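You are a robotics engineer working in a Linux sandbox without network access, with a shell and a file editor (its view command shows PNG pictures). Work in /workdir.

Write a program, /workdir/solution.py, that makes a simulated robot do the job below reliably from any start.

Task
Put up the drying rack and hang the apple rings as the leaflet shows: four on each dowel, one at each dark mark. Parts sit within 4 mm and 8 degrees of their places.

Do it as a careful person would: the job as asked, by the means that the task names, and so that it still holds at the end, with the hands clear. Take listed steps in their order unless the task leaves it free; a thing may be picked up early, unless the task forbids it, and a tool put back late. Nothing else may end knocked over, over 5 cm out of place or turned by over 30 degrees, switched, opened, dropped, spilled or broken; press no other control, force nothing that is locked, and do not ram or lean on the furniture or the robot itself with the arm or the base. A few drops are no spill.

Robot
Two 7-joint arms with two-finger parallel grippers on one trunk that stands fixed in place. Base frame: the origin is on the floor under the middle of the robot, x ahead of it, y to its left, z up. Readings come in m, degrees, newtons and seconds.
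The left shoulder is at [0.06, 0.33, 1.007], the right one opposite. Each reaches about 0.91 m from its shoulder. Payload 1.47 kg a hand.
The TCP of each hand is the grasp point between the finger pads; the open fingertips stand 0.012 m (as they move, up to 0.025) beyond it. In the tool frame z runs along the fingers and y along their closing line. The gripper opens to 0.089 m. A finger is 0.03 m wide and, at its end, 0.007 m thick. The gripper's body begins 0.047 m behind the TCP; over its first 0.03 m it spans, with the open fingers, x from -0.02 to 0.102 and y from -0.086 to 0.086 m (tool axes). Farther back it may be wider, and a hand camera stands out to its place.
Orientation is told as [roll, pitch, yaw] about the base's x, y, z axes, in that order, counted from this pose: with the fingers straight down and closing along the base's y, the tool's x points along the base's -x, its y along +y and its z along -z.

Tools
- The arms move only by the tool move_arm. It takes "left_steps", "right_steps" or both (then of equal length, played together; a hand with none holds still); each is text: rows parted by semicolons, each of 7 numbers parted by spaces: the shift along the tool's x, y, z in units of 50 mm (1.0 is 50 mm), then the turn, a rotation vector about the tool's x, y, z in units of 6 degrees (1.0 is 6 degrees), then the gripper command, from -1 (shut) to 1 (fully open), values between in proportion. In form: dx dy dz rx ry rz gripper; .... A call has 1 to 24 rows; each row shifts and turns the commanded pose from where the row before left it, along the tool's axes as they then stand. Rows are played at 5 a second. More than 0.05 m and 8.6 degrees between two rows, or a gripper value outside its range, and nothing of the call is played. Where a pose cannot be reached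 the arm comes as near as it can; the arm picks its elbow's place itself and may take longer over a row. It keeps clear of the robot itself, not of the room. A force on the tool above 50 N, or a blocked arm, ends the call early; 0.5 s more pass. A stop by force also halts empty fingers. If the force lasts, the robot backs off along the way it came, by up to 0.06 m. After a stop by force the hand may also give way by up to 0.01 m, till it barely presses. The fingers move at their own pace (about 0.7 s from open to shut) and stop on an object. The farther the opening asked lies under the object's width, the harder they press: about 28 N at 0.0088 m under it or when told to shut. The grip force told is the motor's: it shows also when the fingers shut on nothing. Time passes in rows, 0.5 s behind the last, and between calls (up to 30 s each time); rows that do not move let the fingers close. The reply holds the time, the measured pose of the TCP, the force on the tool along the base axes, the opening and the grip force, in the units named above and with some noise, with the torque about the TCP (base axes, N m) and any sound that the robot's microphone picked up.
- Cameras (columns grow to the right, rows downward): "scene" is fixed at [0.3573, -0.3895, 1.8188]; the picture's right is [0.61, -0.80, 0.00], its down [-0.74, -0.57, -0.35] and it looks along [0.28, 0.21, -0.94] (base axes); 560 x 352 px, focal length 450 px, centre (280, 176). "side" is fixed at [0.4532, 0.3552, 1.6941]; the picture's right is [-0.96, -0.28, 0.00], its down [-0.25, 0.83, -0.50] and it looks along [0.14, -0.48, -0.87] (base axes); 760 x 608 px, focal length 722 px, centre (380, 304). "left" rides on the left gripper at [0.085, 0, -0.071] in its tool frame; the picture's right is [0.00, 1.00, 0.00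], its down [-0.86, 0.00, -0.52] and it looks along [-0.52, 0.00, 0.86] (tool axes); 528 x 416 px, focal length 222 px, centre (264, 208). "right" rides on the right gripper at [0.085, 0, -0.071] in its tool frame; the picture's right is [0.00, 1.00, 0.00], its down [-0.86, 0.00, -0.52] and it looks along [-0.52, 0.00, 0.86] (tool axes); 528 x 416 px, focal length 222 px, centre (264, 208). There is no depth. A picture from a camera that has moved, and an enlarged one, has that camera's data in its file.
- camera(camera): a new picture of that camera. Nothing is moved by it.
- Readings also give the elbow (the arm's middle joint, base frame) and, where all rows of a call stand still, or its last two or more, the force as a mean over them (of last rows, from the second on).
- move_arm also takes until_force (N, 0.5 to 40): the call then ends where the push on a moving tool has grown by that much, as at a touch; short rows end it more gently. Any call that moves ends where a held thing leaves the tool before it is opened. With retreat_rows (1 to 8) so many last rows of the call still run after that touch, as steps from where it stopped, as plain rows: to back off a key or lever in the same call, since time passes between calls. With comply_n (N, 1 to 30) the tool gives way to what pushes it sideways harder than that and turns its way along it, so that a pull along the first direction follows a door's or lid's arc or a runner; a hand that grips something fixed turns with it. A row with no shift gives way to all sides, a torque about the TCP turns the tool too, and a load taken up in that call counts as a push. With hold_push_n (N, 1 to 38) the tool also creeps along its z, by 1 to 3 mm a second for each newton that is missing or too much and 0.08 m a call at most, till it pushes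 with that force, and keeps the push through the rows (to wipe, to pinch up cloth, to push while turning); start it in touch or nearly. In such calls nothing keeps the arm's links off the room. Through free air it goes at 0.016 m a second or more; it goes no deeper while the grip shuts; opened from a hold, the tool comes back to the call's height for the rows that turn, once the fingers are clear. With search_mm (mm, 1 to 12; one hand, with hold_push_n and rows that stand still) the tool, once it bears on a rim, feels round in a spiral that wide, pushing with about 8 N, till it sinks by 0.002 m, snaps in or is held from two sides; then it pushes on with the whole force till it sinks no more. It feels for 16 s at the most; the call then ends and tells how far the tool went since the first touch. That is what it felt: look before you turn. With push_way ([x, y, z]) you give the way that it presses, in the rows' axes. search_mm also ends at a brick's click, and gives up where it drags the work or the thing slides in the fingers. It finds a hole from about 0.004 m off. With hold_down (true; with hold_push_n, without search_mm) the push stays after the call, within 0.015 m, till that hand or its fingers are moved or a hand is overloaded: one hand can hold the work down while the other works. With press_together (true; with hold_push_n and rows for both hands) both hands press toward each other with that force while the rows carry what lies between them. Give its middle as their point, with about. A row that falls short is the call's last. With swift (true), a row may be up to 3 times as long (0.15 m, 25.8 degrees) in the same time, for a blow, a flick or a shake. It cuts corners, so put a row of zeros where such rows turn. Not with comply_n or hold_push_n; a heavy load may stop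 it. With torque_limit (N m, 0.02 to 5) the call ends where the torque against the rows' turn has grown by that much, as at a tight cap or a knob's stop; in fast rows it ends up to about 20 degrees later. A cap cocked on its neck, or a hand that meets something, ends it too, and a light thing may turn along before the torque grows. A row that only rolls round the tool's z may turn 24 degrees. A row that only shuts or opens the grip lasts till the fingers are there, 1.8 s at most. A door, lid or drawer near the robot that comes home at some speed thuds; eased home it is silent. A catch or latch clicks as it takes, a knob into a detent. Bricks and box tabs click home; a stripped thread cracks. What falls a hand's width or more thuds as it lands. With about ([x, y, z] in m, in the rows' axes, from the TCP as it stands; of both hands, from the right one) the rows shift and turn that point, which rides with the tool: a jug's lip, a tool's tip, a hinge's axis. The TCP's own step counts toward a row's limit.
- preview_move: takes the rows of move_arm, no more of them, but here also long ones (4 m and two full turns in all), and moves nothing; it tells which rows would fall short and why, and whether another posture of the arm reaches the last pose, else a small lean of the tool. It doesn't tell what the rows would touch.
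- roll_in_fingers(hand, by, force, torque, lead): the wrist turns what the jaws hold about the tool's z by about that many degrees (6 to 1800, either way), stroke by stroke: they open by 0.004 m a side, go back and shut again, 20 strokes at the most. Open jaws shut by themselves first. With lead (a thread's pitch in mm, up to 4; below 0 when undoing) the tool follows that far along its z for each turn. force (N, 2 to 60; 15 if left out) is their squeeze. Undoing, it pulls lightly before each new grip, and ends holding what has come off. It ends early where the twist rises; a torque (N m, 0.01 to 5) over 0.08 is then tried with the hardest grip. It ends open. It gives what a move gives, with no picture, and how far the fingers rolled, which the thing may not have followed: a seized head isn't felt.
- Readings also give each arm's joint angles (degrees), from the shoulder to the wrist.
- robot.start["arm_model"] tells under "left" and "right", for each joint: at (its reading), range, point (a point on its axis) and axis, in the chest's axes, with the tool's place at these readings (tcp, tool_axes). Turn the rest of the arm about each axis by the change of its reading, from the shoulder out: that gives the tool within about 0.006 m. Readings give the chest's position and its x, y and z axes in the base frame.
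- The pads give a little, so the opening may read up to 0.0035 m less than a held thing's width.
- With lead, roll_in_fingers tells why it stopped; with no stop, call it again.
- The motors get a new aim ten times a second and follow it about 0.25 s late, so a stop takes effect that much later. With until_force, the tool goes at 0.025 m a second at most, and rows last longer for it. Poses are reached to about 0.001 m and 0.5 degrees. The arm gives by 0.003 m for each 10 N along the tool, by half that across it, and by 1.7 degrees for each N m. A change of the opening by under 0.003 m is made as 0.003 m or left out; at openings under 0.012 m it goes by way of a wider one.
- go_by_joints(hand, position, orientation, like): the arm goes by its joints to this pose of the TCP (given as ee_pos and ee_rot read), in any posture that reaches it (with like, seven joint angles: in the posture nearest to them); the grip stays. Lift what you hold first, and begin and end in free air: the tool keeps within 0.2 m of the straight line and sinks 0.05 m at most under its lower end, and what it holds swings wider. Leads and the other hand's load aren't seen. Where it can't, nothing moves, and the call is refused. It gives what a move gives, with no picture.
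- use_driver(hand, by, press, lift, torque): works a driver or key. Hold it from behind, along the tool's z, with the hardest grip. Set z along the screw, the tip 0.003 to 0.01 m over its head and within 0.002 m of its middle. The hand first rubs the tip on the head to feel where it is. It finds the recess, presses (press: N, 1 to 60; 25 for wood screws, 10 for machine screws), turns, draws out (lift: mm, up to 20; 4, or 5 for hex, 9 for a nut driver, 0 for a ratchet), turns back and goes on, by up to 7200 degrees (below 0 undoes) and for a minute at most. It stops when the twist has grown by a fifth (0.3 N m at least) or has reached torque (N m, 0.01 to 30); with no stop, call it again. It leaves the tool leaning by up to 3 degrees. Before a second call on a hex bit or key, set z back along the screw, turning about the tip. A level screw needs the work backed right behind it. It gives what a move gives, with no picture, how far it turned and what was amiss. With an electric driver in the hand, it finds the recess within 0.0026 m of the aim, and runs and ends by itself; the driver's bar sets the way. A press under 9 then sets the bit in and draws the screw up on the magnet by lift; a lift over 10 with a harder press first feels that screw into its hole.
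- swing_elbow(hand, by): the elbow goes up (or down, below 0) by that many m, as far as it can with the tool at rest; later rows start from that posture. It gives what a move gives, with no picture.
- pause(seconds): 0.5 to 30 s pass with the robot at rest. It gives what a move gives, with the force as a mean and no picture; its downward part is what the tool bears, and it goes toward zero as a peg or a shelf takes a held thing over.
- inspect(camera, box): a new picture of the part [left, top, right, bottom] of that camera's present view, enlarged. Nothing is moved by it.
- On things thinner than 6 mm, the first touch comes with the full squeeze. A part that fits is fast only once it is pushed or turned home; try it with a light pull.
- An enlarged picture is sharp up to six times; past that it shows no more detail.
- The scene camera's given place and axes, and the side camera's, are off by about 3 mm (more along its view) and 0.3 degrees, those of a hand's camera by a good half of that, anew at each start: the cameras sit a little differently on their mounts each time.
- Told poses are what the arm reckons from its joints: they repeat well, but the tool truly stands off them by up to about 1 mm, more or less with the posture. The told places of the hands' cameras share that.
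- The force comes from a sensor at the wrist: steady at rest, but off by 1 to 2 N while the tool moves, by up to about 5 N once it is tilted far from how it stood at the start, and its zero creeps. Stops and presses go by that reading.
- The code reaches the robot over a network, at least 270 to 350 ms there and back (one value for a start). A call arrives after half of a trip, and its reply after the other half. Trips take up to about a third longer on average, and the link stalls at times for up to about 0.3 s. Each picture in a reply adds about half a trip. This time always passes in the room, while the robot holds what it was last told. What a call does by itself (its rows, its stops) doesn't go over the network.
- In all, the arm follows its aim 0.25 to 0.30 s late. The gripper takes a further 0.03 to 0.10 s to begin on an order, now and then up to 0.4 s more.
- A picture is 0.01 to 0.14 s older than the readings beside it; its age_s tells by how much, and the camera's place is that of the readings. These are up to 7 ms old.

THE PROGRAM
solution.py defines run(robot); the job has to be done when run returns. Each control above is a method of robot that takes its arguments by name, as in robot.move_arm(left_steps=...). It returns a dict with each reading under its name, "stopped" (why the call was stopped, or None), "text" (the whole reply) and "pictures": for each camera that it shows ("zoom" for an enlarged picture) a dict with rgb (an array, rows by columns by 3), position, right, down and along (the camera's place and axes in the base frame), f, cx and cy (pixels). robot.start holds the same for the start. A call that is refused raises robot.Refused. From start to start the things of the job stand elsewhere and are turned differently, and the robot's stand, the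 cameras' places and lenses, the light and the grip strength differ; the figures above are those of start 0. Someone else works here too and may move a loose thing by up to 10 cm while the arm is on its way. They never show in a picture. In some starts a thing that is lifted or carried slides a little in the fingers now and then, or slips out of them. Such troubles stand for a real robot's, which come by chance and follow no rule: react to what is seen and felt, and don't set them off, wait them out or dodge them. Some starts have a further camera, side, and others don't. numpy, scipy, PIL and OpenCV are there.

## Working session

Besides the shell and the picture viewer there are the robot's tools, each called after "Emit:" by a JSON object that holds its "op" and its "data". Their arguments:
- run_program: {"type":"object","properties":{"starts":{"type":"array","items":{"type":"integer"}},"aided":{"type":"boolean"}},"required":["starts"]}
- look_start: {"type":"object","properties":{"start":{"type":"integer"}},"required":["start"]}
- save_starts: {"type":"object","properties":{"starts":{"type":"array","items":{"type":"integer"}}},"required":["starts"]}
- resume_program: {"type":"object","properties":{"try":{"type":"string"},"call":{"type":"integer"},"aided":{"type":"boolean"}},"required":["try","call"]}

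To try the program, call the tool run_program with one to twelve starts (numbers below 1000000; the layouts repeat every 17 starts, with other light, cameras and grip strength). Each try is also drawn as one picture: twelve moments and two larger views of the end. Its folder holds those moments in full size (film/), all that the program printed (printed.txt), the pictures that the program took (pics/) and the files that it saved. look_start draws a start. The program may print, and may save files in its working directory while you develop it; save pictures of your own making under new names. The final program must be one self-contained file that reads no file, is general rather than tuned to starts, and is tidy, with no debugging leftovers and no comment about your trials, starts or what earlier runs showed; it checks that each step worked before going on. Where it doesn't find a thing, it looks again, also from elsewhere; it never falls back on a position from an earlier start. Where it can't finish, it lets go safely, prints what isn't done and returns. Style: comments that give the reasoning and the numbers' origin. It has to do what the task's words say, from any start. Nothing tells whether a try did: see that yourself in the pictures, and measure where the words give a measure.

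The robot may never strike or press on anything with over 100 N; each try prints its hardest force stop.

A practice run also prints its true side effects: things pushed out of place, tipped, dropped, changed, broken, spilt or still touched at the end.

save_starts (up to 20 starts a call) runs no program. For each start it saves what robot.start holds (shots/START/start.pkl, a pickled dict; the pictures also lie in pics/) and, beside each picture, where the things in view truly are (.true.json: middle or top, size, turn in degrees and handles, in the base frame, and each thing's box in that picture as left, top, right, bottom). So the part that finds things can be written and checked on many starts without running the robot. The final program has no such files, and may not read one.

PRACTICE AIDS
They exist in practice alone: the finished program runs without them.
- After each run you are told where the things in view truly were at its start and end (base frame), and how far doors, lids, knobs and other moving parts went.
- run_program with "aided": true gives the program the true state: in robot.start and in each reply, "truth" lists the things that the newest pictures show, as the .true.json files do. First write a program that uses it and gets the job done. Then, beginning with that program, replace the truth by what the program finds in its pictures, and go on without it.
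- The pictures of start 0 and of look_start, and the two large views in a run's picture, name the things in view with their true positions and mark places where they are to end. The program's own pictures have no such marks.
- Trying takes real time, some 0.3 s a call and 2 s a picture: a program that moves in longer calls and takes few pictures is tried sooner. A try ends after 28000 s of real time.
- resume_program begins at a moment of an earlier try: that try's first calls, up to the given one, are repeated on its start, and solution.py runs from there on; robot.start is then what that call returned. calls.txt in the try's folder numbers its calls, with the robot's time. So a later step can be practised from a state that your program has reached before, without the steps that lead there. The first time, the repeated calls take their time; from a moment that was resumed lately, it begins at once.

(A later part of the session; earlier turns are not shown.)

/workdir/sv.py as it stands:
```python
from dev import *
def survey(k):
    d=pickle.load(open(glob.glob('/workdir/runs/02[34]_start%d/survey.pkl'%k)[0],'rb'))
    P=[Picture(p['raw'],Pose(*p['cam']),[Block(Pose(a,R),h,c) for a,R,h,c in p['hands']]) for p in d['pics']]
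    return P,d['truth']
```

```bash
cd /workdir && cat src/z_dev.py && cat mock.py && cat mockall.sh && cat s2.py && cat stock.py && cat fits.py && cat lg.sh
```

```text
# ---- development instrumentation
import pickle as _pk, sys as _sys, traceback as _tb
_T={'n':0, 'job':None, 'log':[], 'stock':[], 'calls':0}
def _say(*a):
    j=_T['job'];print('%5.0f'%(j.left.readings['time'] if j else 0),*a)
def _mm(v): return '['+' '.join('%.1f'%x for x in np.atleast_1d(v)*1000)+']'
def _dg(v): return '['+' '.join('%.1f'%x for x in np.atleast_1d(v))+']'
_KIND={'Base':'rack base','Post':'forked','Dowel':'wooden dowel','Ring':'apple ring','Mat':'blue'}
_note=Hand.note
def _n(self,reply):
    for l in reply.get('text','').split('\n'):
        if any(k in l for k in ('short by','leant','thud','sound','heard','blocked','left the tool','keeps clear','itself')): _say('!',self.name,l[:200])
    return _note(self,reply)
Hand.note=_n
_pic=Hand.picture
def _p(self,raw,reply):
    p=_pic(self,raw,reply);p.raw=raw;p.hand=self.name;p.truth=reply.get('truth');return p
Hand.picture=_p
def _strip(p): return dict(hand=p.hand,eye=p.eye,told=np.array(p.raw['position']),axes=p.axes,f=p.f,cx=p.raw['cx'],cy=p.raw['cy'],hands=[(b.pose.p,b.pose.R,b.half,b.disc) for b in p.hands])
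def _truth(kind,p,pictures):
    tr=[t for q in pictures for t in (q.truth or []) if _KIND[kind] in t['name'] and 'centre' in t]
    return min(tr,key=lambda t:norm(t['centre']-p)) if tr else None
_fit=fit
def fit(*a,**k):
    r=_fit(*a,**k)
    if _T.get('best') is None or r[1]>_T['best'][1]: _T['best']=r
    return r
def _logged(name):
    f=getattr(World,name)
    def g(self,part,pictures,*a,**k):
        before=part.pose;_T['best']=None
        ok=f(self,part,pictures,*a,**k)
        who=_sys._getframe(1);who=(who.f_back if who.f_code.co_name=='measure_grip' else who).f_code.co_name
        if who=='confirm' or _T['best'] is None: return ok
        pose,support,count=_T['best'];kind=type(part).__name__;t=_truth(kind,pose.p,pictures)
        ax=2 if kind in('Ring','Post') else 1
        _say('  m%d'%_T['n'],who,name[0],kind,'ok' if ok else 'FAIL','%.2f'%support,count,'moved',_mm(pose.p-before.p),'%.1f'%before.gap_to(pose)[1],*(('err',_mm(pose.p-t['centre']),'true',t['yaw'],t['tilt']) if t else ()),'axis',_dg(np.degrees(np.arcsin(np.clip(pose.R[:,ax],-1,1)))))
        _T['log'].append(dict(n=_T['n'],who=who,kind=kind,before=(before.p,before.R),after=(pose.p,pose.R),play=a[0 if name=='measure' else 1],support=support,truth=t,others=[(b.pose.p,b.pose.R,b.half,b.disc) for b in self.others(part)],pics=[_strip(p) for p in pictures]))
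        _T['n']+=1
        return ok
    setattr(World,name,g)
_logged('measure');_logged('seek')
def _things(w): return [(type(p).__name__,p.pose.p,p.pose.R,p.carried) for p in w.things]
_ts=World.take_stock
def _t(self,pictures,*a):
    old={id(t):t.pose for t in self.things};keep=list(self.things)
    _T['stock'].append(dict(things=_things(self),pics=[_strip(p) for p in pictures],truth=[t for p in pictures for t in p.truth or []],bare=self.bare.copy()))
    _ts(self,pictures,*a)
    _say('  stock',len(_T['stock'])-1,len(pictures),'missing',[k.__name__ for k in self.missing()],'gone',[(type(t).__name__,_mm(t.pose.p)) for t in keep if t not in self.things])
    for t in self.things:
        kind=type(t).__name__;tr=_truth(kind,t.pose.p,pictures)
        if (len(keep)>1 and (id(t) not in old or old[id(t)].gap_to(t.pose)[0]>.003)) or (tr and norm(t.pose.p-tr['centre'])>.004):
            _say('    thing',kind,'new' if id(t) not in old else 'old',_mm(t.pose.p),'z',_dg(t.pose.R[:,2]),*(('err',_mm(t.pose.p-tr['centre']),tr['yaw'],tr['tilt']) if tr else ()))
World.take_stock=_t
def _trace(cls,name):
    f=getattr(cls,name)
    def g(self,*a,**k):
        _say('>',name,*[getattr(x,'name',round(x,4) if isinstance(x,(int,float)) else type(x).__name__) for x in a])
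        return f(self,*a,**k)
    setattr(cls,name,g)
for _f in 'set_post insert take_dowel take_ring thread lay shift_dowel lift_dowel survey recover move_hung_ring fetch set_down true_row look_over_rack finish'.split():
    if hasattr(Job,_f): _trace(Job,_f)
_ti=Trouble.__init__
def _tr(self,*a):
    _ti(self,*a);_say('TROUBLE',*a,'@',*[f.name for f in _tb.extract_stack() if len(f.name)>3 and f.name[0] not in '_<'][-4:])
Trouble.__init__=_tr
_sw=Hand.go_high
def _s(self,goal,then):
    r=_sw(self,goal,then)
    if not r: _say('  swing failed',self.name,_mm(goal.p),_dg(self.joints))
    return r
Hand.go_high=_s
_sw2=Hand.swing
def _s2(self,pose,joints,splits=2):
    r=_sw2(self,pose,joints,splits)
    if not r or splits<2 or np.abs(self.joints-joints).max()>8: _say('  hop',self.name,r,_dg(joints.round()),_dg((self.joints-joints).round()))
    return r
Hand.swing=_s2
_grasp=Hand.grasp
def _g(self,*a):
    r=_grasp(self,*a);_say('  grasp',r,self.gap,self.read('grasp_force'),'J',_dg(self.joints.round()));return r
Hand.grasp=_g
_mv=Hand.move
def _mv2(self,*stops,pace=0.04,guard=None):
    f0=np.array(self.read('ft_force'));p0=self.pose
    r=_mv(self,*stops,pace=pace,guard=guard)
    if guard: _say('  guarded',r,'went',_mm(self.pose.p-p0.p),'left',_mm(stops[-1].p-self.pose.p),'dF',_dg(np.array(self.read('ft_force'))-f0),'T',_dg(100*np.array(self.read('torque'))),*(() if r else ('J',_dg(self.joints.round()))))
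    return r
Hand.move=_mv2
_cal=Hand.calibrate
def _c(self):
    r=_cal(self);_say('  calibrate',self.name,r,_mm(self.mount.p));return r
Hand.calibrate=_c
_ro=Job.rings_off
def _ro2(self,row,share):
    r=_ro(self,row,share);bed=self.world.base.bed(row);R=self.world.rings_on(self.world.dowel_in(row))
    _say('  errors',row,_mm(self.shift_of(row)),_mm([bed.local(x.pose.p)[1]-m for x,m in zip(R,MARKS)]),_dg([angle_between(pointing(x.pose.R[:,2],Y),bed.R[:,1]) for x in R]),len(r));return r
Job.rings_off=_ro2
def _report(robot,job):
    T=[t for c in ('scene','left','right') for t in robot.camera(camera=c).get('truth',[]) if 'centre' in t]
    T=list({(t['name'],tuple(t['centre'])):t for t in T}.values())
    b=[t for t in T if 'rack base' in t['name']]
    if not b: return
    B=Pose(b[0]['centre'],turn(Z,b[0]['yaw']+90))
    for k in ('forked','wooden','apple'):
        print('END',k,*['%s y%d t%d'%(_mm(B.local(np.array(t['centre']))).replace('.0',''),(t['yaw']-b[0]['yaw']+45)%90-45,t['tilt']) for t in sorted(T,key=lambda t:(round(B.local(np.array(t['centre']))[0],1),t['centre'][1])) if k in t['name'] and t.get('yaw') is not None])
_init=Job.__init__
def _i(self,robot):
    _init(self,robot);_T['job']=self
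Job.__init__=_i
_run=run
def run(robot):
    import io,contextlib
    buf=io.StringIO()
    with contextlib.redirect_stdout(buf):
        try:
            if '_inject' in globals(): _inject(robot)
            _run(robot)
        except Exception: print('EXC',_tb.format_exc()[-900:])
        _say('finished')
        if 'truth' in robot.start: _report(robot,_T['job'])
    open('log.txt','w').write(buf.getvalue());_pk.dump(_T['log'],open('fits.pkl','wb'));_pk.dump(_T['stock'],open('stock.pkl','wb'))
    print('\n'.join(l[:120] for l in buf.getvalue().split('\n') if 'TROUBLE' in l or 'Error' in l or 'not done' in l)[-300:])
import sys,pickle,json,glob,time,traceback,os
exec(''.join(open(f).read() for f in sorted(glob.glob('/workdir/src/[a-z]_*.py')) if 'inject' not in f))
NOISE=float(os.environ.get('NOISE',0));rng=np.random.default_rng(int(os.environ.get('SEED',0)))
class Fake:
    class Refused(Exception): pass
    def __init__(s,k):
        s.start=pickle.load(open('shots/%d/start.pkl'%k,'rb'));s.st={k:v for k,v in s.start.items() if k not in('pictures','arm_model')}
        s.arm={n:Arm(s.start,n) for n in('left','right')};s.q={n:np.array(s.start[n+'_joint angles']) for n in s.arm};s.rng={n:[] for n in s.arm};s.calls=0
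        s.pose={n:s.arm[n].forward(s.q[n])[0] for n in s.arm};s.width={};s.k=k
    def reply(s,stopped=None):
        s.calls+=1;s.st['time']+=.9
        for n in s.arm:
            P=s.pose[n];s.st[n+'_ee_pos']=P.p.tolist();s.st[n+'_ee_rot']=Rotation.from_matrix(P.R@np.diag([-1.,1,-1])).as_euler('xyz',degrees=True).tolist()
            s.st[n+'_joint angles']=s.q[n].tolist();s.st[n+'_elbow']=s.arm[n].forward(s.q[n])[1][3].tolist();s.rng[n].append(s.q[n])
        return dict(s.st,text='',stopped=stopped)
    def move_arm(s,left_steps=None,right_steps=None,**k):
        for n,t in(('left',left_steps),('right',right_steps)):
            if t:
                rows=[[float(v) for v in r.split()] for r in t.split(';')];assert len(rows)<=24
                for r in rows:
                    assert norm(np.array(r[:3]))<=1 and norm(np.array(r[3:6]))*6<=8.6,r
                    s.pose[n]=s.pose[n]*Pose(np.array(r[:3])*.05,turn_by(np.array(r[3:6])*6));q=s.arm[n].solve(s.pose[n],s.q[n]);s.st['time']+=.2
                    if q is None: _say('MOCK: out of reach',n,s.pose[n].p,s.q[n].round())
                    else: s.q[n]=q
                    h=_T['job'].hand_on(1 if n=='left' else -1)
                    if k.get('until_force') and type(h.held) in (Post,Ring):
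                        z=(s.pose[n]*h.load[h.held]).p[2]-h.held.half[2]
                        if z<(.7555 if norm(s.pose[n].p-h.world.middle)<.17 else .751): return s.reply('the force on the tool changed by as much as was asked')
                s.st[n+'_finger_gap']=max((r[6]+1)*.0444,s.width.get(n,0));s.st[n+'_grasp_force']=5
        return s.reply()
    def swing_elbow(s,hand,by):
        A=s.arm[hand];q=s.q[hand]
        for i in range(200):
            t,p,a=A.forward(q);J=np.vstack([np.cross(a,t.p-p).T,a.T]);n=np.linalg.svd(J)[2][-1]
            c=[A.solve(s.pose[hand],q+d*n) for d in(2,-2)];c=[x for x in c if x is not None]
            b=max(c,key=lambda x:A.forward(x)[1][3][2])
            if A.forward(b)[1][3][2]<=p[3][2]+1e-5:break
            q=b
        s.q[hand]=q;_say('swung',q.round());return s.reply()
    def go_by_joints(s,hand,position,orientation,like):
        s.q[hand]=np.array(like);s.pose[hand]=s.arm[hand].forward(s.q[hand])[0];s.st['time']+=3;return s.reply()
Hand.look=lambda s,p=None:None
Hand.calibrate=lambda s:True
World.in_sight=lambda *a:True
def jiggle(part,play):
    d=rng.normal(size=6)*np.array(play)*.3*NOISE;part.pose=part.pose*Pose(d[:3],turn_by(d[3:]));return True
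World.measure=lambda s,part,pics,play,*a,**k:jiggle(part,np.minimum(play,[.002]*3+[4]*3)*(.2 if type(part) in(Base,Dowel) else 1))
World.seek=lambda s,part,pics,g,play,*a,**k:jiggle(part,np.minimum(play,[.002]*3+[4]*3))
def stock(s,pictures,kinds=None):
    if s.things: return
    w=pickle.load(open('pics/world%d.pkl'%_T['job'].robot.k,'rb'))
    s.things=[globals()[n](Pose(p,R)) for n,p,R in w['things']];s.rest=[Block(Pose(p,R),h) for p,R,h in w['rest']];s.tall,s.table=w['tall'],w['table'];s.middle=s.base.pose.p
World.take_stock=stock
_g0,_r0=Hand.grasp,Hand.release
def g(s,part,width=None):
    s.robot.width[s.name]=(width or part.width)-(.002 if type(part) is Ring else 0);return _g0(s,part,width)
def r(s,gap):
    s.robot.width[s.name]=0;return _r0(s,gap)
Hand.grasp,Hand.release=g,r
_lw=Hand.go_low
def lw(s,goal,then,pace):
    z=max(s.pose.p[2],goal.p[2]);n=len(s.robot.rng[s.name]);w=_lw(s,goal,then,pace)
    if s.load: _say('   low_way',type(s.held).__name__,None if not w else 'rise %d'%max(0,1e3*(max(s.arm.forward(q)[0].p[2] for q in s.robot.rng[s.name][n:])-z)))
    return w
Hand.go_low=lw
_ch=Hand.choose
def ch(s,options,gap,ignore=(),load=None,**k):
    t=time.time();o=_ch(s,options,gap,ignore,load,**k);who=sys._getframe(1).f_code.co_name
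    if who=='threading' and sys._getframe(2).f_code.co_name=='onward': return o
    if o:
        a,b=s.room(o[1],gap,[o.part,*ignore],load);_say('   choose cost %.1f room %.1f height %.1f cpu %.1f'%(o[0],a.min()*1e3,b.min()*1e3,time.time()-t),who)
    else: _say('   choose NONE',who,'cpu %.1f'%(time.time()-t))
    return o
Hand.choose=ch
def main():
    import io,contextlib
    for k in map(int,sys.argv[1:]):
        robot=Fake(k);buf=io.StringIO();t=time.time();msg='ok';_T['once']=set()
        with contextlib.redirect_stdout(buf):
            try: _run(robot)
            except Exception: msg=traceback.format_exc()[-900:]
        L=buf.getvalue();open('pics/mock%d.txt'%k,'w').write(L)
        print(k,'cpu %.0f sim %.0f calls %d'%(time.time()-t,robot.st['time'],robot.calls),'swingfail',L.count('swing failed'),'rise',sorted(int(l.split()[-1]) for l in L.split('\n') if 'rise' in l and not l.endswith(' 0')),'noway',sum('low_way' in l and 'None' in l for l in L.split('\n')),'MOCK',L.count('MOCK'),'elb',[int(max(abs(robot.arm[n].forward(q)[1][3][1]) for q in robot.rng[n][4:])*1000) for n in robot.arm],'fetch',L.count('> fetch'),msg,*[l[6:] for l in L.split('\n') if 'TROUBLE' in l or 'not done' in l][:3])
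if __name__=='__main__': main()
#!/bin/bash
cd /workdir; (python ${M:-mock.py} 0 1 2 3 4 5 6 7 8 > pics/m_a.txt 2>&1 & python ${M:-mock.py} 9 10 11 12 13 14 15 16 > pics/m_b.txt 2>&1; wait); cat pics/m_a.txt pics/m_b.txt | cut -c1-200 | grep -v "^  " | grep .
from sv import *
NAME={Base:'rack base',Mat:'blue',Post:'forked',Dowel:'wooden dowel',Ring:'apple'}
E={}
for k in map(int,sys.argv[1:]):
    P,T=survey(k);w=World();t0=time.time();w.take_stock(P[:2],[Base]);b0=w.base and w.base.pose.p;w.take_stock(P);bad=[]
    for p in w.things:
        kind=type(p);q=p.pose;t=min([t for t in T if NAME[kind] in t['name']],key=lambda t:norm(t['centre']-q.p));m=90 if kind==Mat else 180
        dy=(heading_of(q.R[:,0])-t['yaw']-90+m/2)%m-m/2 if kind!=Ring else np.degrees(np.arccos(min(1,abs(q.R[2,2]))))-t['tilt']
        e=np.r_[1e3*(q.p-t['centre']),dy];E.setdefault(kind.__name__,[]).append(e)
        if kind==Post:
            f=[fit(Post(g),P,p.play,.005,w.others(p))[1] for g in p.twins()];E.setdefault('margin',[]).append([f[0],f[0]-f[1]])
        if norm(e[:3])>3.5 or abs(dy)>(6 if kind==Post else 3): bad.append((kind.__name__,e.round(1).tolist(),t['tilt']))
    print(k,'%.0fs'%(time.time()-t0),'base first',b0 is not None,'missing',[x.__name__ for x in w.missing()],len(w.rest),bad)
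    np.save('pics/tall%d.npy'%k,w.tall);pickle.dump(dict(things=[(type(p).__name__,p.pose.p,p.pose.R) for p in w.things],rest=[(b.pose.p,b.pose.R,b.half) for b in w.rest],tall=w.tall,table=w.table),open('pics/world%d.pkl'%k,'wb'))
for n,e in E.items(): print(n,'mean',np.mean(e,0),'sd',np.std(e,0),'max',np.abs(e).max(0),'min',np.min(e,0))
from dev import *
NAME={Base:'rack base',Mat:'blue',Post:'forked',Dowel:'wooden dowel',Ring:'apple'}
_J={}
def files(run):
    if run not in _J: _J[run]={f:json.load(open(f)) for f in glob.glob('runs/%s/pics/*.json'%run) if not f.endswith('true.json')}
    return _J[run]
def pic(run,p,after=''):
    c=sorted(f for f,d in files(run).items() if abs(d['f']-p['f'])<.06 and norm(np.array(d['position'])-p['told'])<1.5e-4 and abs(d['cx']-p['cx'])+abs(d['cy']-p['cy'])<.2 and f>after)
    P=Picture(raw(c[0].replace('.json','.png')),Pose(p['eye'],p['axes'].T),[Block(Pose(a,R),h,d) for a,R,h,d in p['hands']]);P.file=c[0];return P
def stock(run,n):
    S=pickle.load(open('runs/%s/stock.pkl'%run,'rb'));after='';prev=[]
    for s in S[:n+1]:
        same=prev and len(s['pics'])>len(prev) and norm(s['pics'][0]['eye']-prev[0]['eye'])==0
        if not same: P=[]
        for p in s['pics'][len(P):]:
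            P.append(pic(run,p,after));after=P[-1].file
        prev=s['pics']
    w=World();w.bare=s['bare'].copy()
    for k,p,R,c in s['things']:
        t=globals()[k](Pose(p,R));t.carried=c;w.things.append(t)
    if w.base: w.middle=w.base.pose.p
    T=list({(t['name'],tuple(t['centre'])):t for t in s['truth'] if 'centre' in t}.values())
    return w,P,T
if __name__=='__main__':
    w,P,T=stock(sys.argv[1],int(sys.argv[2]))
    if len(sys.argv)>3: w.take_stock(P)
    sheet([draw(p,[(t,t.pose,(255,0,0)) for t in w.parts()]) if len(sys.argv)>3 else p.rgb.clip(0,255).astype(np.uint8) for p in P[:9]],3,'pics/f.png',1)
from dev import *
import os
def load(run):
    L=pickle.load(open('runs/%s/fits.pkl'%run,'rb'));J={}
    for f in glob.glob('runs/%s/pics/*.json'%run):
        if f.endswith('true.json'): continue
        d=json.load(open(f));J[f]=d
    for e in L:
        for p in e['pics']:
            c=[f for f,d in J.items() if abs(d['f']-p['f'])<.06 and norm(np.array(d['position'])-p['told'])<2e-4 and ('cx' not in p or abs(d['cx']-p['cx'])+abs(d['cy']-p['cy'])<.2)]
            p['file']=sorted(c)[0].replace('.json','.png') if c else None
    return L
def pictures(e):
    out=[]
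    for p in e['pics']:
        r=raw(p['file']);out.append(Picture(r,Pose(p['eye'],p['axes'].T),[Block(Pose(a,R),h,d) for a,R,h,d in p['hands']]))
    return out
def part(e): return globals()[e['kind']](Pose(*e['before']))
def others(e): return [Block(Pose(a,R),h,d) for a,R,h,d in e['others']]
def show(e,pose=None):
    P=part(e);return [draw(p,[(P,P.pose,(0,0,255)),(P,pose or Pose(*e['after']),(255,0,0))],others(e)) for p in pictures(e)]
if __name__=='__main__':
    ims=[];cache={}
    for a in sys.argv[1:]:
        run,ns=a.split(':');L=cache.setdefault(run,load(run))
        for n in ns.split(','): ims+=show(L[int(n)])
    sheet(ims,min(3,len(ims)),'pics/f.png',1 if len(ims)<3 else .85)
#!/bin/bash
for d in "$@"; do echo == $d; grep -v "^  File\|^    [a-zA-Z_]\|^ *~\|^$\|EXC" runs/$d/log.txt | cut -c1-200; done
```

```bash
cd /workdir && cat dev.py | head -60; ls runs | tr '\n' ' '
```

```text
import json,glob,pickle,sys,time
from PIL import Image
exec(''.join(open(f).read() for f in sorted(glob.glob('/workdir/src/[a-e]_*.py'))))
from tools import sheet
def raw(p):
    d=json.load(open(p.replace('.png','.json')));d['rgb']=np.array(Image.open(p).convert('RGB'));return d
def toolpose(d):
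    s,c=np.array([.52,.86])/np.hypot(.52,.86);al,dn=np.array(d['along']),np.array(d['down'])
    R=frame(c*al-s*dn,-s*al-c*dn);return Pose(np.array(d['position'])-R@[.085,0,-.071],R)
def draw(pic,items,others=(),k=1):
    im=np.clip(pic.rgb,0,255).astype(np.uint8)
    if k!=1: im=cv2.resize(im,None,fx=k,fy=k,interpolation=cv2.INTER_CUBIC)
    for part,pose,col in items:
        P,N=pic.outline(part,pose,others)
        for u in (pic.pixel(P)+.5)*k-.5: cv2.circle(im,tuple(int(v) for v in u*16),16,col,-1,cv2.LINE_AA,4)
    return im
np.set_printoptions(precision=2,suppress=True,linewidth=160)
002_start0 003_start3 004_start0 005_start0 006_start0 007_start0 008_start0 009_start0 010_start1 010_start10 010_start11 010_start12 010_start2 010_start3 010_start4 010_start5 010_start6 010_start7 010_start8 010_start9 011_start0 011_start10 011_start11 011_start12 012_start0 013_start0 013_start11 013_start12 013_start3 014_start0 014_start11 015_start0 015_start1 015_start11 015_start13 015_start15 015_start3 016_start13 016_start14 016_start3 017_start17 017_start18 017_start19 017_start21 017_start22 017_start23 017_start24 017_start25 018_start23 019_start19 019_start23 020_start17 021_start34 021_start35 021_start41 021_start43 021_start44 021_start46 021_start47 021_start48 021_start49 021_start50 022_start43 023_start0 023_start1 023_start2 023_start3 023_start4 023_start5 023_start6 023_start7 023_start8 024_start10 024_start11 024_start12 024_start13 024_start14 024_start15 024_start16 024_start9 025_start51 025_start52 025_start53 025_start54 025_start55 025_start56 026_start51 027_start55 
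```

```bash
cd /workdir && for d in runs/025_start51 runs/025_start54; do echo == $d; sed -n '/> insert/,/> set_post/p' $d/log.txt | cut -c1-170 | head -48; done; grep -n "def insert" -A42 src_021/g_job.py
```

```text
== runs/025_start51
   51 > insert left 1 1
   57   m2 insert m Post ok 0.85 45 moved [-0.3 0.1 0.1] 0.1 err [-0.7 -0.3 -0.8] true -91.0 0 axis [-0.3 0.0 89.7]
   57   m3 find_base_again m Base ok 0.95 53 moved [-0.5 -1.5 0.3] 0.2 err [0.4 -0.2 0.3] true -91.0 0 axis [0.4 89.6 0.0]
   66   guarded False went [0.3 0.2 -19.7] left [0.3 0.2 -5.8] dF [0.0 0.2 0.8] T [-3.0 5.0 -1.0] J [27.0 57.0 6.0 63.0 -40.0 35.0 57.0]
   70   m4 insert m Post ok 0.78 57 moved [-0.2 0.0 -0.0] 0.3 err [-1.1 0.6 -0.8] true -91.0 0 axis [0.1 0.2 89.7]
   70 > set_post -1 1
   86 > insert left -1 1
   91   hop left True [66.0 31.0 -34.0 122.0 30.0 -6.0 -1.0] [-0.0 -1.0 -1.0 1.0 -8.0 -0.0 7.0]
   93   m7 insert m Post ok 0.80 39 moved [-0.6 0.0 -0.1] 0.4 err [-1.1 -0.3 -0.4] true -90.0 1 axis [0.5 -0.1 89.5]
   93   m8 find_base_again m Base ok 0.96 24 moved [0.2 -0.0 -0.4] 0.3 err [0.6 -0.2 -0.1] true -91.0 0 axis [0.1 89.9 0.0]
   98   guarded False went [-0.1 -0.3 -4.7] left [0.1 0.7 -21.2] dF [-0.1 -0.2 0.9] T [-5.0 6.0 -1.0] J [68.0 50.0 -41.0 95.0 4.0 11.0 44.0]
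  100   m9 insert m Post ok 0.81 39 moved [-0.0 -0.0 -0.1] 0.1 err [-0.9 -0.2 -0.3] true -90.0 0 axis [0.3 -0.1 89.7]
  100   m10 find_base_again m Base ok 0.95 23 moved [-0.1 0.1 0.3] 0.1 err [0.5 -0.1 0.1] true -91.0 0 axis [0.3 89.7 0.0]
  104   guarded False went [-0.4 0.6 -6.7] left [0.2 -0.9 -19.2] dF [0.1 -0.1 -0.3] T [-5.0 7.0 -1.0] J [68.0 50.0 -42.0 95.0 4.0 11.0 44.0]
  126 TROUBLE the left arm fell short @ step set_post insert move
the left arm fell short
  126 > recover
  131   guarded True went [0.8 -0.2 50.0] left [-0.8 0.2 0.0] dF [0.0 0.1 0.1] T [-6.0 5.0 -3.0]
  131 > survey list
  146   stock 2 8 missing [] gone []
  146 > set_post 1 -1
  161 > insert right 1 -1
  167   m13 insert m Post ok 0.89 49 moved [0.0 -0.2 0.6] 0.6 err [-1.4 0.9 1.0] true -90.0 1 axis [-0.8 0.2 89.2]
  167   m14 find_base_again m Base ok 0.79 67 moved [-1.2 0.2 1.5] 0.3 err [-0.7 0.8 1.7] true -90.0 0 axis [0.1 89.9 0.0]
  175   guarded False went [-0.7 -0.6 -8.2] left [0.1 -0.0 -18.1] dF [-0.2 0.1 0.2] T [5.0 -8.0 3.0] J [23.0 38.0 -19.0 95.0 20.0 21.0 -6.0]
  177   m15 insert m Post ok 0.90 49 moved [0.1 0.0 0.4] 0.1 err [-1.4 1.3 0.3] true -90.0 1 axis [0.2 -0.1 89.7]
  177   m16 find_base_again m Base ok 0.89 74 moved [0.4 0.3 0.6] 0.0 err [-0.3 1.1 2.3] true -90.0 0 axis [0.1 89.9 0.0]
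  186   guarded False went [-0.4 -1.0 -22.0] left [-0.2 0.7 -4.7] dF [-0.5 0.0 0.4] T [7.0 -7.0 4.0] J [23.0 40.0 -19.0 95.0 20.0 20.0 -5.0]
  190   m17 insert m Post ok 0.76 63 moved [0.1 -0.1 0.0] 0.1 err [-1.4 1.0 1.3] true -90.0 0 axis [-0.0 -0.1 89.9]
  190 > set_post -1 -1
  203 > insert right -1 -1
  207   m20 insert m Post ok 0.91 27 moved [-0.4 0.0 0.8] 0.6 err [-2.0 1.1 0.2] true -90.0 1 axis [0.8 0.2 89.2]
  207   m21 find_base_again m Base ok 0.96 17 moved [-0.1 -0.1 0.0] 0.2 err [-0.4 1.0 2.3] true -90.0 0 axis [-0.1 89.9 0.0]
  216   guarded False went [-0.4 0.2 -7.4] left [0.5 -0.1 -18.5] dF [-0.2 0.0 0.3] T [7.0 -5.0 6.0] J [17.0 27.0 -1.0 122.0 45.0 -14.0 -32.0]
  217   m22 insert m Post ok 0.92 18 moved [0.0 0.0 0.7] 0.2 err [-1.8 0.5 1.2] true -90.0 0 axis [0.4 0.0 89.6]
  217   m23 find_base_again m Base ok 0.96 16 moved [0.2 0.1 -0.0] 0.0 err [-0.2 1.1 2.3] true -90.0 0 axis [-0.1 89.9 0.0]
  225   guarded False went [0.1 0.5 -5.8] left [0.1 -0.5 -19.4] dF [0.0 -0.2 0.0] T [5.0 -6.0 7.0] J [16.0 27.0 -0.0 122.0 45.0 -15.0 -32.0]
  229 TROUBLE the right arm was stopped: stopped in row 2 (right hand): it sank and bears again, or is held from two sides; the commanded pose is now the measured one @ s
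the right arm was stopped: stopped in row 2 (right hand): it sank and bears again, or is held from two sides; the commanded pose is now the measured one
  229 > recover
  234   guarded True went [0.4 0.5 49.9] left [-0.4 -0.5 0.1] dF [0.0 0.4 0.0] T [3.0 -2.0 3.0]
  234 > survey list
  256   stock 3 8 missing [] gone []
  256 > take_dowel right 1
  266   m24 look_closely s Dowel ok 0.93 107 moved [0.3 -0.8 2.1] 0.1 err [0.6 0.0 2.1] true -87.0 11 axis [-3.4 86.6 -0.0]
  266   m25 look_closely s Dowel ok 0.77 107 moved [0.2 0.5 0.2] 0.0 err [0.7 0.5 0.2] true -87.0 11 axis [-3.4 86.6 -0.0]
  270   guarded True went [0.0 -0.5 -23.0] left [0.2 0.4 0.8] dF [0.0 0.0 -0.2] T [-2.0 3.0 0.0]
  272   grasp True 0.0081 27.8 J [9.0 54.0 -20.0 74.0 -133.0 -56.0 55.0]
== runs/025_start54
   51 > insert left 1 1
   58   m2 insert m Post ok 0.85 43 moved [-0.1 -0.2 -0.0] 0.2 err [-0.4 -0.2 -0.6] true -83.0 0 axis [-0.2 0.1 89.7]
   58   m3 find_base_again m Base ok 0.89 58 moved [0.1 0.7 0.3] 0.0 err [0.4 -0.9 0.3] true -84.0 0 axis [-6.5 83.5 0.0]
   68   guarded False went [0.3 0.6 -20.2] left [-0.3 -0.3 -5.5] dF [-0.3 0.2 0.7] T [-2.0 9.0 -1.0] J [26.0 51.0 3.0 73.0 -42.0 33.0 66.0]
   71   m4 insert m Post ok 0.83 56 moved [0.1 -0.2 0.2] 0.7 err [-0.7 -0.4 -0.5] true -83.0 0 axis [0.2 0.3 89.7]
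   71 > set_post -1 1
   85 > insert left -1 1
   89   m7 insert m Post ok 0.84 43 moved [0.2 -0.1 -0.3] 0.4 err [-1.3 -0.6 -0.5] true -84.0 0 axis [-0.3 -0.0 89.7]
   89   m8 find_base_again m Base ok 0.95 19 moved [-0.0 -0.2 -0.0] 0.0 err [-0.6 -1.1 0.3] true -84.0 0 axis [-6.5 83.5 0.0]
   94   guarded False went [1.0 -0.3 -20.5] left [-0.8 -0.0 -5.8] dF [-0.2 0.3 0.4] T [-2.0 12.0 -2.0] J [31.0 39.0 1.0 92.0 -48.0 29.0 77.0]
   97   m9 insert m Post ok 0.84 56 moved [-0.0 -0.1 -0.1] 0.4 err [-0.3 -0.1 -0.8] true -84.0 0 axis [0.3 0.3 89.6]
   97 > set_post 1 -1
  114 > insert right 1 -1
  119   m12 insert m Post ok 0.87 49 moved [-0.1 -0.0 -0.3] 0.1 err [-1.2 -0.0 0.1] true -84.0 0 axis [-0.3 -0.0 89.7]
  119   m13 find_base_again m Base ok 0.93 74 moved [-0.3 0.9 0.2] 0.1 err [-0.9 0.8 0.5] true -84.0 0 axis [-6.4 83.6 0.0]
  128   guarded False went [-0.5 0.0 -20.3] left [-0.1 0.3 -5.7] dF [0.1 -0.1 0.6] T [-7.0 -14.0 -1.0] J [-4.0 43.0 16.0 88.0 -28.0 24.0 22.0]
  132   m14 insert m Post ok 0.81 63 moved [-0.1 -0.3 -0.2] 0.1 err [-0.5 0.5 0.3] true -84.0 0 axis [0.1 0.1 89.9]
  132 > set_post -1 -1
  143 > insert right -1 -1
  147   m17 insert m Post ok 0.88 49 moved [-0.1 0.1 0.0] 0.1 err [-0.5 -0.2 -1.3] true -84.0 1 axis [0.2 -0.4 89.6]
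  147   m18 find_base_again m Base ok 0.92 27 moved [0.4 -0.0 -0.2] 0.4 err [-0.5 0.8 0.3] true -84.0 0 axis [-6.0 84.0 0.0]
  156   guarded False went [0.1 0.4 -20.7] left [-0.4 -0.0 -5.8] dF [-0.2 0.1 0.2] T [-8.0 -13.0 -1.0] J [-2.0 30.0 12.0 110.0 -27.0 14.0 25.0]
  159   m19 insert m Post ok 0.75 63 moved [0.0 -0.2 -0.1] 0.4 err [-1.3 0.2 -0.8] true -84.0 0 axis [0.1 0.1 89.9]
  159 > take_dowel right 1
  168   m20 look_closely s Dowel ok 0.95 105 moved [-0.9 2.6 0.6] 0.0 err [-1.6 0.9 0.6] true -96.0 11 axis [5.5 84.5 -0.0]
  168   m21 look_closely s Dowel ok 0.95 105 moved [0.1 0.1 0.2] 0.0 err [-1.6 1.0 0.2] true -96.0 11 axis [5.5 84.5 -0.0]
  172   guarded True went [-0.2 0.1 -22.7] left [-0.0 -0.4 0.8] dF [-0.1 -0.2 -0.1] T [2.0 -8.0 1.0]
  176   grasp True 0.0082 28.1 J [9.0 43.0 -15.0 91.0 -135.0 -44.0 61.0]
  188 > take_ring left 1 -0.063
  201   m22 look_closely s Ring ok 0.96 150 moved [-0.1 1.2 -0.5] 0.3 err [-0.9 -0.7 0.0] true 84.0 0 axis [0.3 -0.2 89.7]
  201   m23 look_closely s Ring ok 0.96 150 moved [-0.0 0.0 -0.1] 1.8 err [-0.9 -0.7 0.4] true 84.0 0 axis [1.0 -1.5 88.2]
  205   guarded True went [-0.2 -0.3 -22.8] left [-0.0 -0.3 0.3] dF [-0.2 -0.3 0.3] T [4.0 18.0 -2.0]
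  207   grasp True 0.0562 4.3 J [23.0 41.0 1.0 126.0 12.0 -40.0 -4.0]
  211 > thread left 1 -0.063
  221   m24 thread m Ring ok 0.85 132 moved [0.2 -0.0 0.0] 2.6 err [0.1 0.3 0.4] true -177.0 82 axis [-7.5 80.6 5.7]
  221   m25 present m Dowel ok 0.83 72 moved [-0.2 -1.2 0.1] 0.1 err [-1.2 0.6 0.3] true -84.0 48 axis [-6.3 83.7 0.1]
  236   m26 look_at_hung_ring m Ring ok 0.78 127 moved [1.7 -0.2 0.5] 7.1 err [0.0 0.5 0.6] true 177.0 90 axis [1.4 88.6 -0.1]
  236   m27 present m Dowel ok 0.85 146 moved [1.0 0.5 -0.1] 0.5 err [0.1 -0.0 -0.1] true -84.0 49 axis [-6.1 83.9 0.4]
  238 > take_ring left 1 -0.021
  249   m28 look_closely s Ring ok 0.96 150 moved [0.1 0.8 -0.5] 0.4 err [-1.0 0.0 0.0] true -79.0 0 axis [-0.2 0.4 89.6]
  249   m29 look_closely s Ring ok 0.96 150 moved [-0.1 0.0 -0.1] 0.6 err [-1.0 0.0 0.4] true -79.0 0 axis [0.5 0.2 89.4]
  253   guarded True went [0.0 0.5 -22.3] left [-0.0 -0.3 0.3] dF [0.1 -0.1 0.0] T [2.0 18.0 -4.0]
  254   grasp True 0.0562 5.1 J [-14.0 54.0 33.0 91.0 -154.0 18.0 129.0]
  258 > thread left 1 -0.021
  268   m30 thread m Ring ok 0.88 133 moved [0.2 0.0 -0.0] 2.6 err [0.2 0.0 0.4] true 5.0 82 axis [-7.8 79.9 6.4]
  268   m31 present m Dowel ok 0.86 56 moved [-0.8 -0.5 0.0] 0.6 err [-0.6 0.4 -0.1] true -84.0 50 axis [-5.5 84.4 -0.5]
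  281   m32 look_at_hung_ring m Ring ok 0.82 127 moved [1.3 -1.6 -0.1] 4.0 err [-0.2 -0.8 -0.3] true 1.0 89 axis [-2.5 86.9 1.8]
  281   m33 present m Dowel ok 0.93 113 moved [1.5 -0.8 -0.7] 0.3 err [0.8 -1.2 -1.0] true -84.0 49 axis [-6.4 83.6 -0.1]
136:    def insert(self, hand, row, side):
137-        world, post = self.world, hand.held
138-
139-        def tool(height):
140-            return self.seated_tool(hand.load[post], world.base.seat(row, side)).shifted(height * Z)
141-        hand.travel(tool(SOCKET_DEEP + 0.012), then=[tool(0)], pace=0.02)
142-        for _ in range(3):
143-            seat = world.base.seat(row, side)
144-            picture = hand.look(np.vstack([post.block().skin(0.05), seat.at([[0.05, -0.05, -0.03], [-0.03, 0.05, -0.03]])]))
145-            if not hand.measure_load(post, [picture], [0.002, 0.0003, 0.001, 0.2, 2, 0.2]):
146-                raise Trouble('the post sits badly in the fingers')
147-            self.find_base_again([picture])
148-            hand.move(tool(SOCKET_DEEP + 0.005), pace=0.01)
149-            hand.settle(tool(SOCKET_DEEP + 0.005))
150-            hand.move(tool(-0.006), pace=0.003, guard=5)
151-            if post.pose.p[2] - seat.p[2] < SOCKET_DEEP / 2:
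152-                break
153-            hand.move(tool(SOCKET_DEEP + 0.012), pace=0.01)
154-        else:
155-            raise Trouble('the post does not go in')
156-        hand.release(0.028)
157-        post.pose = world.base.seat(row, side)
158-        post.fitted, self.seated[row, side] = True, post
159-        hand.move(hand.pose.shifted(0.06 * Z), pace=0.02)
160-        if not world.measure(post, [hand.look_at(post)], [0.001, 0.001, 0.001, 1, 1, 2]):
161-            raise Trouble('the post is not in its socket')
162-
163-    # -- dowels
164-
165-    def end_grip(self, dowel_pose, side, deep, roll, sunk=0.002):
166-        """The tool's pose with the last `deep` of the dowel's end on that side between the pads.
167-
168-        The hand leans away from the rings, to leave room for the other one and for the posts.
169-        Rolled toward the robot, its pads lie above and below the dowel: they then bear the rings'
170-        lever by pressure, while friction alone lets the dowel sag at about 0.07 N m (four rings).
171-        """
172-        inward = pointing(dowel_pose.R[:, 1], -side * Y)
173-        out = up_and_near(inward, roll)
174-        R = frame(np.sin(np.radians(self.LEAN)) * inward - np.cos(np.radians(self.LEAN)) * out, inward)
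175-        corner = dowel_pose.p + (deep - DOWEL_HALF) * inward - sunk * out
176-        return placing([0.015, 0, fingertip(2 * DOWEL_R)], R, corner)
177-
178-    def over_bed(self, holder, row, height):
```

```bash
cd /workdir
for d in 54 56 51; do echo == $d; grep "present\|take_dowel\|> lay\|TROUBLE" runs/025_start$d/log.txt | cut -c1-130 | head -24; done; cat s3.py
```

```text
== 54
  159 > take_dowel right 1
  221   m25 present m Dowel ok 0.83 72 moved [-0.2 -1.2 0.1] 0.1 err [-1.2 0.6 0.3] true -84.0 48 axis [-6.3 83.7 0.1]
  236   m27 present m Dowel ok 0.85 146 moved [1.0 0.5 -0.1] 0.5 err [0.1 -0.0 -0.1] true -84.0 49 axis [-6.1 83.9 0.4]
  268   m31 present m Dowel ok 0.86 56 moved [-0.8 -0.5 0.0] 0.6 err [-0.6 0.4 -0.1] true -84.0 50 axis [-5.5 84.4 -0.5]
  281   m33 present m Dowel ok 0.93 113 moved [1.5 -0.8 -0.7] 0.3 err [0.8 -1.2 -1.0] true -84.0 49 axis [-6.4 83.6 -0.1]
  312   m37 present m Dowel ok 0.87 33 moved [0.0 -0.2 0.1] 0.1 err [0.5 -1.2 -0.7] true -85.0 50 axis [-5.9 84.1 -0.0]
  327   m39 present m Dowel ok 0.86 96 moved [0.7 -0.5 -0.1] 0.2 err [1.2 -1.8 -0.9] true -85.0 50 axis [-5.9 84.1 0.5]
  358   m43 present m Dowel ok 0.80 36 moved [-1.1 -2.2 0.3] 0.5 err [0.1 -4.0 -0.3] true -85.0 51 axis [-5.6 84.4 -0.4]
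  369   m45 present m Dowel ok 0.79 71 moved [1.4 -3.1 -0.5] 0.1 err [1.4 -6.9 -1.4] true -84.0 51 axis [-6.1 83.9 -0.0]
  371 > lay right 1
  376   m47 present m Dowel ok 0.68 119 moved [-0.8 -2.5 0.2] 0.3 err [0.9 -9.3 -0.6] true -84.0 51 axis [-6.0 84.0 -0.4]
  387 TROUBLE the dowel does not go into the forks @ step work_on_row
  398 > lay right 1
  405   m49 present m Dowel ok 0.61 123 moved [1.2 -1.7 0.2] 0.4 err [1.1 -11.7 -0.6] true -84.0 52 axis [-6.0 84.0 0.2]
  416 TROUBLE the dowel does not go into the forks @ step work_on_row
  426 > lay right 1
  432   m51 present m Dowel ok 0.61 121 moved [0.2 -1.9 -0.2] 0.2 err [1.5 -12.9 -0.6] true -84.0 52 axis [-6.4 83.6 -0.1]
  444 TROUBLE the dowel does not go into the forks @ step work_on_row
  454 > lay right 1
  460   m53 present m Dowel FAIL 0.52 124 moved [1.0 -3.4 -0.2] 0.1 err [2.3 -17.3 -1.1] true -83.0 53 axis [-6.8 83.2 0.2]
  460   m54 present s Dowel FAIL 0.56 122 moved [0.6 0.4 -0.6] 0.2 err [1.9 -13.5 -1.5] true -83.0 53 axis [-6.7 83.3 -0.1]
  460 TROUBLE the dowel sits badly in the fingers @ step work_on_row present
  475 > lay right 1
  480   m56 present m Dowel FAIL 0.49 115 moved [1.3 -3.6 -0.4] 0.1 err [2.1 -17.1 -1.3] true -83.0 53 axis [-6.7 83.3 0.2]
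== 56
  172 > take_dowel right 1
  244   m25 present m Dowel ok 0.85 70 moved [-0.4 -0.3 0.4] 1.0 err [-0.3 -1.2 0.7] true -89.0 49 axis [-0.6 89.4 -0.0]
  262   m27 present m Dowel ok 0.89 143 moved [0.1 0.3 -0.2] 0.8 err [-0.1 0.2 0.7] true -87.0 49 axis [-3.0 87.0 0.1]
  294   m31 present m Dowel ok 0.84 54 moved [0.7 0.1 0.2] 0.4 err [-0.3 -0.7 -0.2] true -88.0 50 axis [-1.3 88.7 0.1]
  307   m33 present m Dowel ok 0.88 118 moved [-0.6 0.3 0.0] 0.2 err [-0.7 -0.3 0.8] true -88.0 52 axis [-2.0 88.0 0.0]
  339   m37 present m Dowel ok 0.84 35 moved [0.9 -2.6 -0.2] 0.1 err [0.9 -2.6 0.2] true -88.0 53 axis [-1.4 88.6 0.0]
  356   m39 present m Dowel ok 0.81 101 moved [-0.2 -0.7 -0.6] 0.8 err [0.3 -3.3 -1.0] true -88.0 53 axis [-1.7 88.1 -0.8]
  390   m43 present m Dowel ok 0.77 38 moved [-0.4 -0.8 0.2] 0.2 err [-0.6 -4.0 0.6] true -88.0 53 axis [-1.4 88.6 0.2]
  404   m45 present m Dowel ok 0.80 73 moved [0.4 -2.0 -0.2] 0.4 err [-0.1 -5.7 -0.2] true -88.0 53 axis [-2.3 87.7 0.1]
  406 > lay right 1
  412   m47 present m Dowel ok 0.73 120 moved [-0.0 0.5 0.0] 0.2 err [-0.5 -5.7 0.5] true -88.0 54 axis [-1.8 88.1 -0.2]
  423 TROUBLE the dowel does not go into the forks @ step work_on_row
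  434 > lay right 1
  439   m49 present m Dowel ok 0.73 120 moved [0.4 -1.4 -0.3] 0.3 err [0.3 -6.8 0.5] true -88.0 54 axis [-2.2 87.7 -0.2]
  452 TROUBLE the dowel does not go into the forks @ step work_on_row
  463 > lay right 1
  470   m51 present m Dowel ok 0.71 120 moved [-0.3 -0.4 0.1] 0.1 err [0.4 -7.2 -0.3] true -88.0 54 axis [-2.0 88.0 0.2]
  483 TROUBLE the dowel does not go into the forks @ step work_on_row
  494 > lay right 1
  501   m53 present m Dowel ok 0.71 117 moved [0.3 -0.7 0.0] 0.2 err [-0.3 -8.1 0.8] true -88.0 54 axis [-1.9 88.1 -0.0]
  514 TROUBLE the dowel does not go into the forks @ step work_on_row
  525 > lay right 1
  532   m55 present m Dowel ok 0.67 118 moved [0.2 -0.3 -0.1] 0.3 err [0.4 -8.7 0.6] true -88.0 54 axis [-2.2 87.8 -0.1]
  543 TROUBLE the dowel does not go into the forks @ step work_on_row
== 51
  126 TROUBLE the left arm fell short @ step set_post insert move
  229 TROUBLE the right arm was stopped: stopped in row 2 (right hand): it sank and bears again, or is held from two sides; the co
  256 > take_dowel right 1
  316   m29 present m Dowel ok 0.87 73 moved [-1.2 -0.3 1.8] 0.4 err [-1.2 -0.1 1.2] true -90.0 53 axis [-0.5 89.3 0.5]
  330   m31 present m Dowel ok 0.86 150 moved [0.9 0.5 -0.5] 0.3 err [-1.0 1.1 0.8] true -90.0 53 axis [-0.9 89.1 0.1]
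  364   m35 present m Dowel ok 0.87 56 moved [-0.7 -0.6 0.4] 0.5 err [-1.8 0.2 1.9] true -90.0 54 axis [0.1 89.8 -0.2]
  379   m37 present m Dowel ok 0.91 119 moved [2.0 -0.7 -1.2] 0.4 err [-0.2 -0.5 0.2] true -90.0 54 axis [-0.4 89.6 -0.2]
  410   m41 present m Dowel ok 0.85 34 moved [-0.8 0.2 0.2] 0.1 err [-1.0 -0.7 1.0] true -90.0 54 axis [-0.2 89.8 0.0]
  425   m43 present m Dowel ok 0.88 96 moved [0.8 -0.1 -0.6] 0.3 err [-0.3 -0.6 0.1] true -90.0 54 axis [-0.2 89.6 -0.4]
  456   m47 present m Dowel ok 0.89 34 moved [-0.5 0.1 0.4] 0.2 err [-0.6 -1.1 0.5] true -90.0 54 axis [-0.1 89.9 0.1]
  469   m49 present m Dowel ok 0.90 66 moved [0.6 -0.3 -0.4] 0.1 err [0.0 -1.2 0.9] true -90.0 54 axis [-0.1 89.9 -0.0]
  471 > lay right 1
  477   m51 present m Dowel ok 0.83 120 moved [-0.3 0.1 0.4] 0.6 err [-0.2 -0.4 0.6] true -89.0 54 axis [-1.0 88.9 0.5]
  559 > take_dowel left -1
  612   m75 present m Dowel ok 0.89 70 moved [-0.6 0.1 1.3] 0.5 err [0.1 0.3 1.0] true -89.0 49 axis [-0.9 88.9 -0.6]
  628   m77 present m Dowel ok 0.85 141 moved [-0.8 0.1 0.2] 0.3 err [-0.7 0.4 1.6] true -89.0 49 axis [-0.6 89.4 0.1]
  657   m81 present m Dowel ok 0.90 56 moved [0.5 -0.1 -0.1] 0.2 err [-0.3 0.5 1.4] true -89.0 49 axis [-0.7 89.3 0.1]
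  673   m83 present m Dowel ok 0.88 115 moved [-0.1 0.2 -0.0] 0.2 err [-0.2 0.3 1.3] true -89.0 49 axis [-0.6 89.4 0.1]
  704   m87 present m Dowel ok 0.88 36 moved [-0.6 -0.4 0.1] 0.1 err [-0.8 -0.0 1.4] true -89.0 49 axis [-0.6 89.3 0.2]
  716   m89 present m Dowel ok 0.88 94 moved [0.8 0.6 -0.3] 0.1 err [0.2 1.5 0.9] true -89.0 49 axis [-0.5 89.4 0.2]
  748   m93 present m Dowel ok 0.87 36 moved [-1.0 -0.6 0.2] 0.1 err [-1.1 0.6 1.4] true -89.0 49 axis [-0.5 89.4 -0.3]
  760   m95 present m Dowel ok 0.88 64 moved [1.4 2.2 -0.0] 1.0 err [0.4 2.7 1.9] true -89.0 49 axis [-0.3 89.2 -0.7]
  762 > lay left -1
  765   m97 present m Dowel ok 0.74 91 moved [-1.8 -2.4 -0.3] 1.3 err [-1.7 0.1 0.7] true -89.0 49 axis [-1.3 88.1 1.4]
from stock import *
import sv
def cands(w,P,T,tag):
    S=Survey(P);w.map_table(S);known=w.things;
    for kind in (Post,Dowel,Ring):
        tt=[t for t in T if NAME[kind] in t['name']]
        for gi,ways in enumerate(w.ways(kind)):
            ways=list(ways);out=[]
            if len(ways)>40 and 'all' not in sys.argv: continue
            for g in list(S.guesses(kind,ways,w.table))[:8]:
                th=kind(g);c=np.rint((g.p[:2]-GRID_FROM)/CELL).astype(int);like=S.likeness(kind(Pose(g.p*Z,g.R)))[tuple(c)]
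                same=[k for k in known if type(k) is kind and norm(k.pose.p-g.p)<.01]
                w.things=[k for k in known if k not in same]
                pose,sup,n=max((fit(kind(x),P,th.play,.005,w.others(th)) for x in th.twins()),key=lambda f:f[1])
                e=min(norm(pose.p-t['centre']) for t in tt)
                out.append('%s%.2f/%.2f'%('' if e<.005 else '~' if e<.015 else 'x',like,sup))
            w.things=known
            print(tag,kind.__name__,gi,*out)
for a in sys.argv[1:]:
    if a=='all': continue
    r,n=a.split(':');w,P,T=stock('025_start'+r,int(n));cands(w,P,T,a)
```

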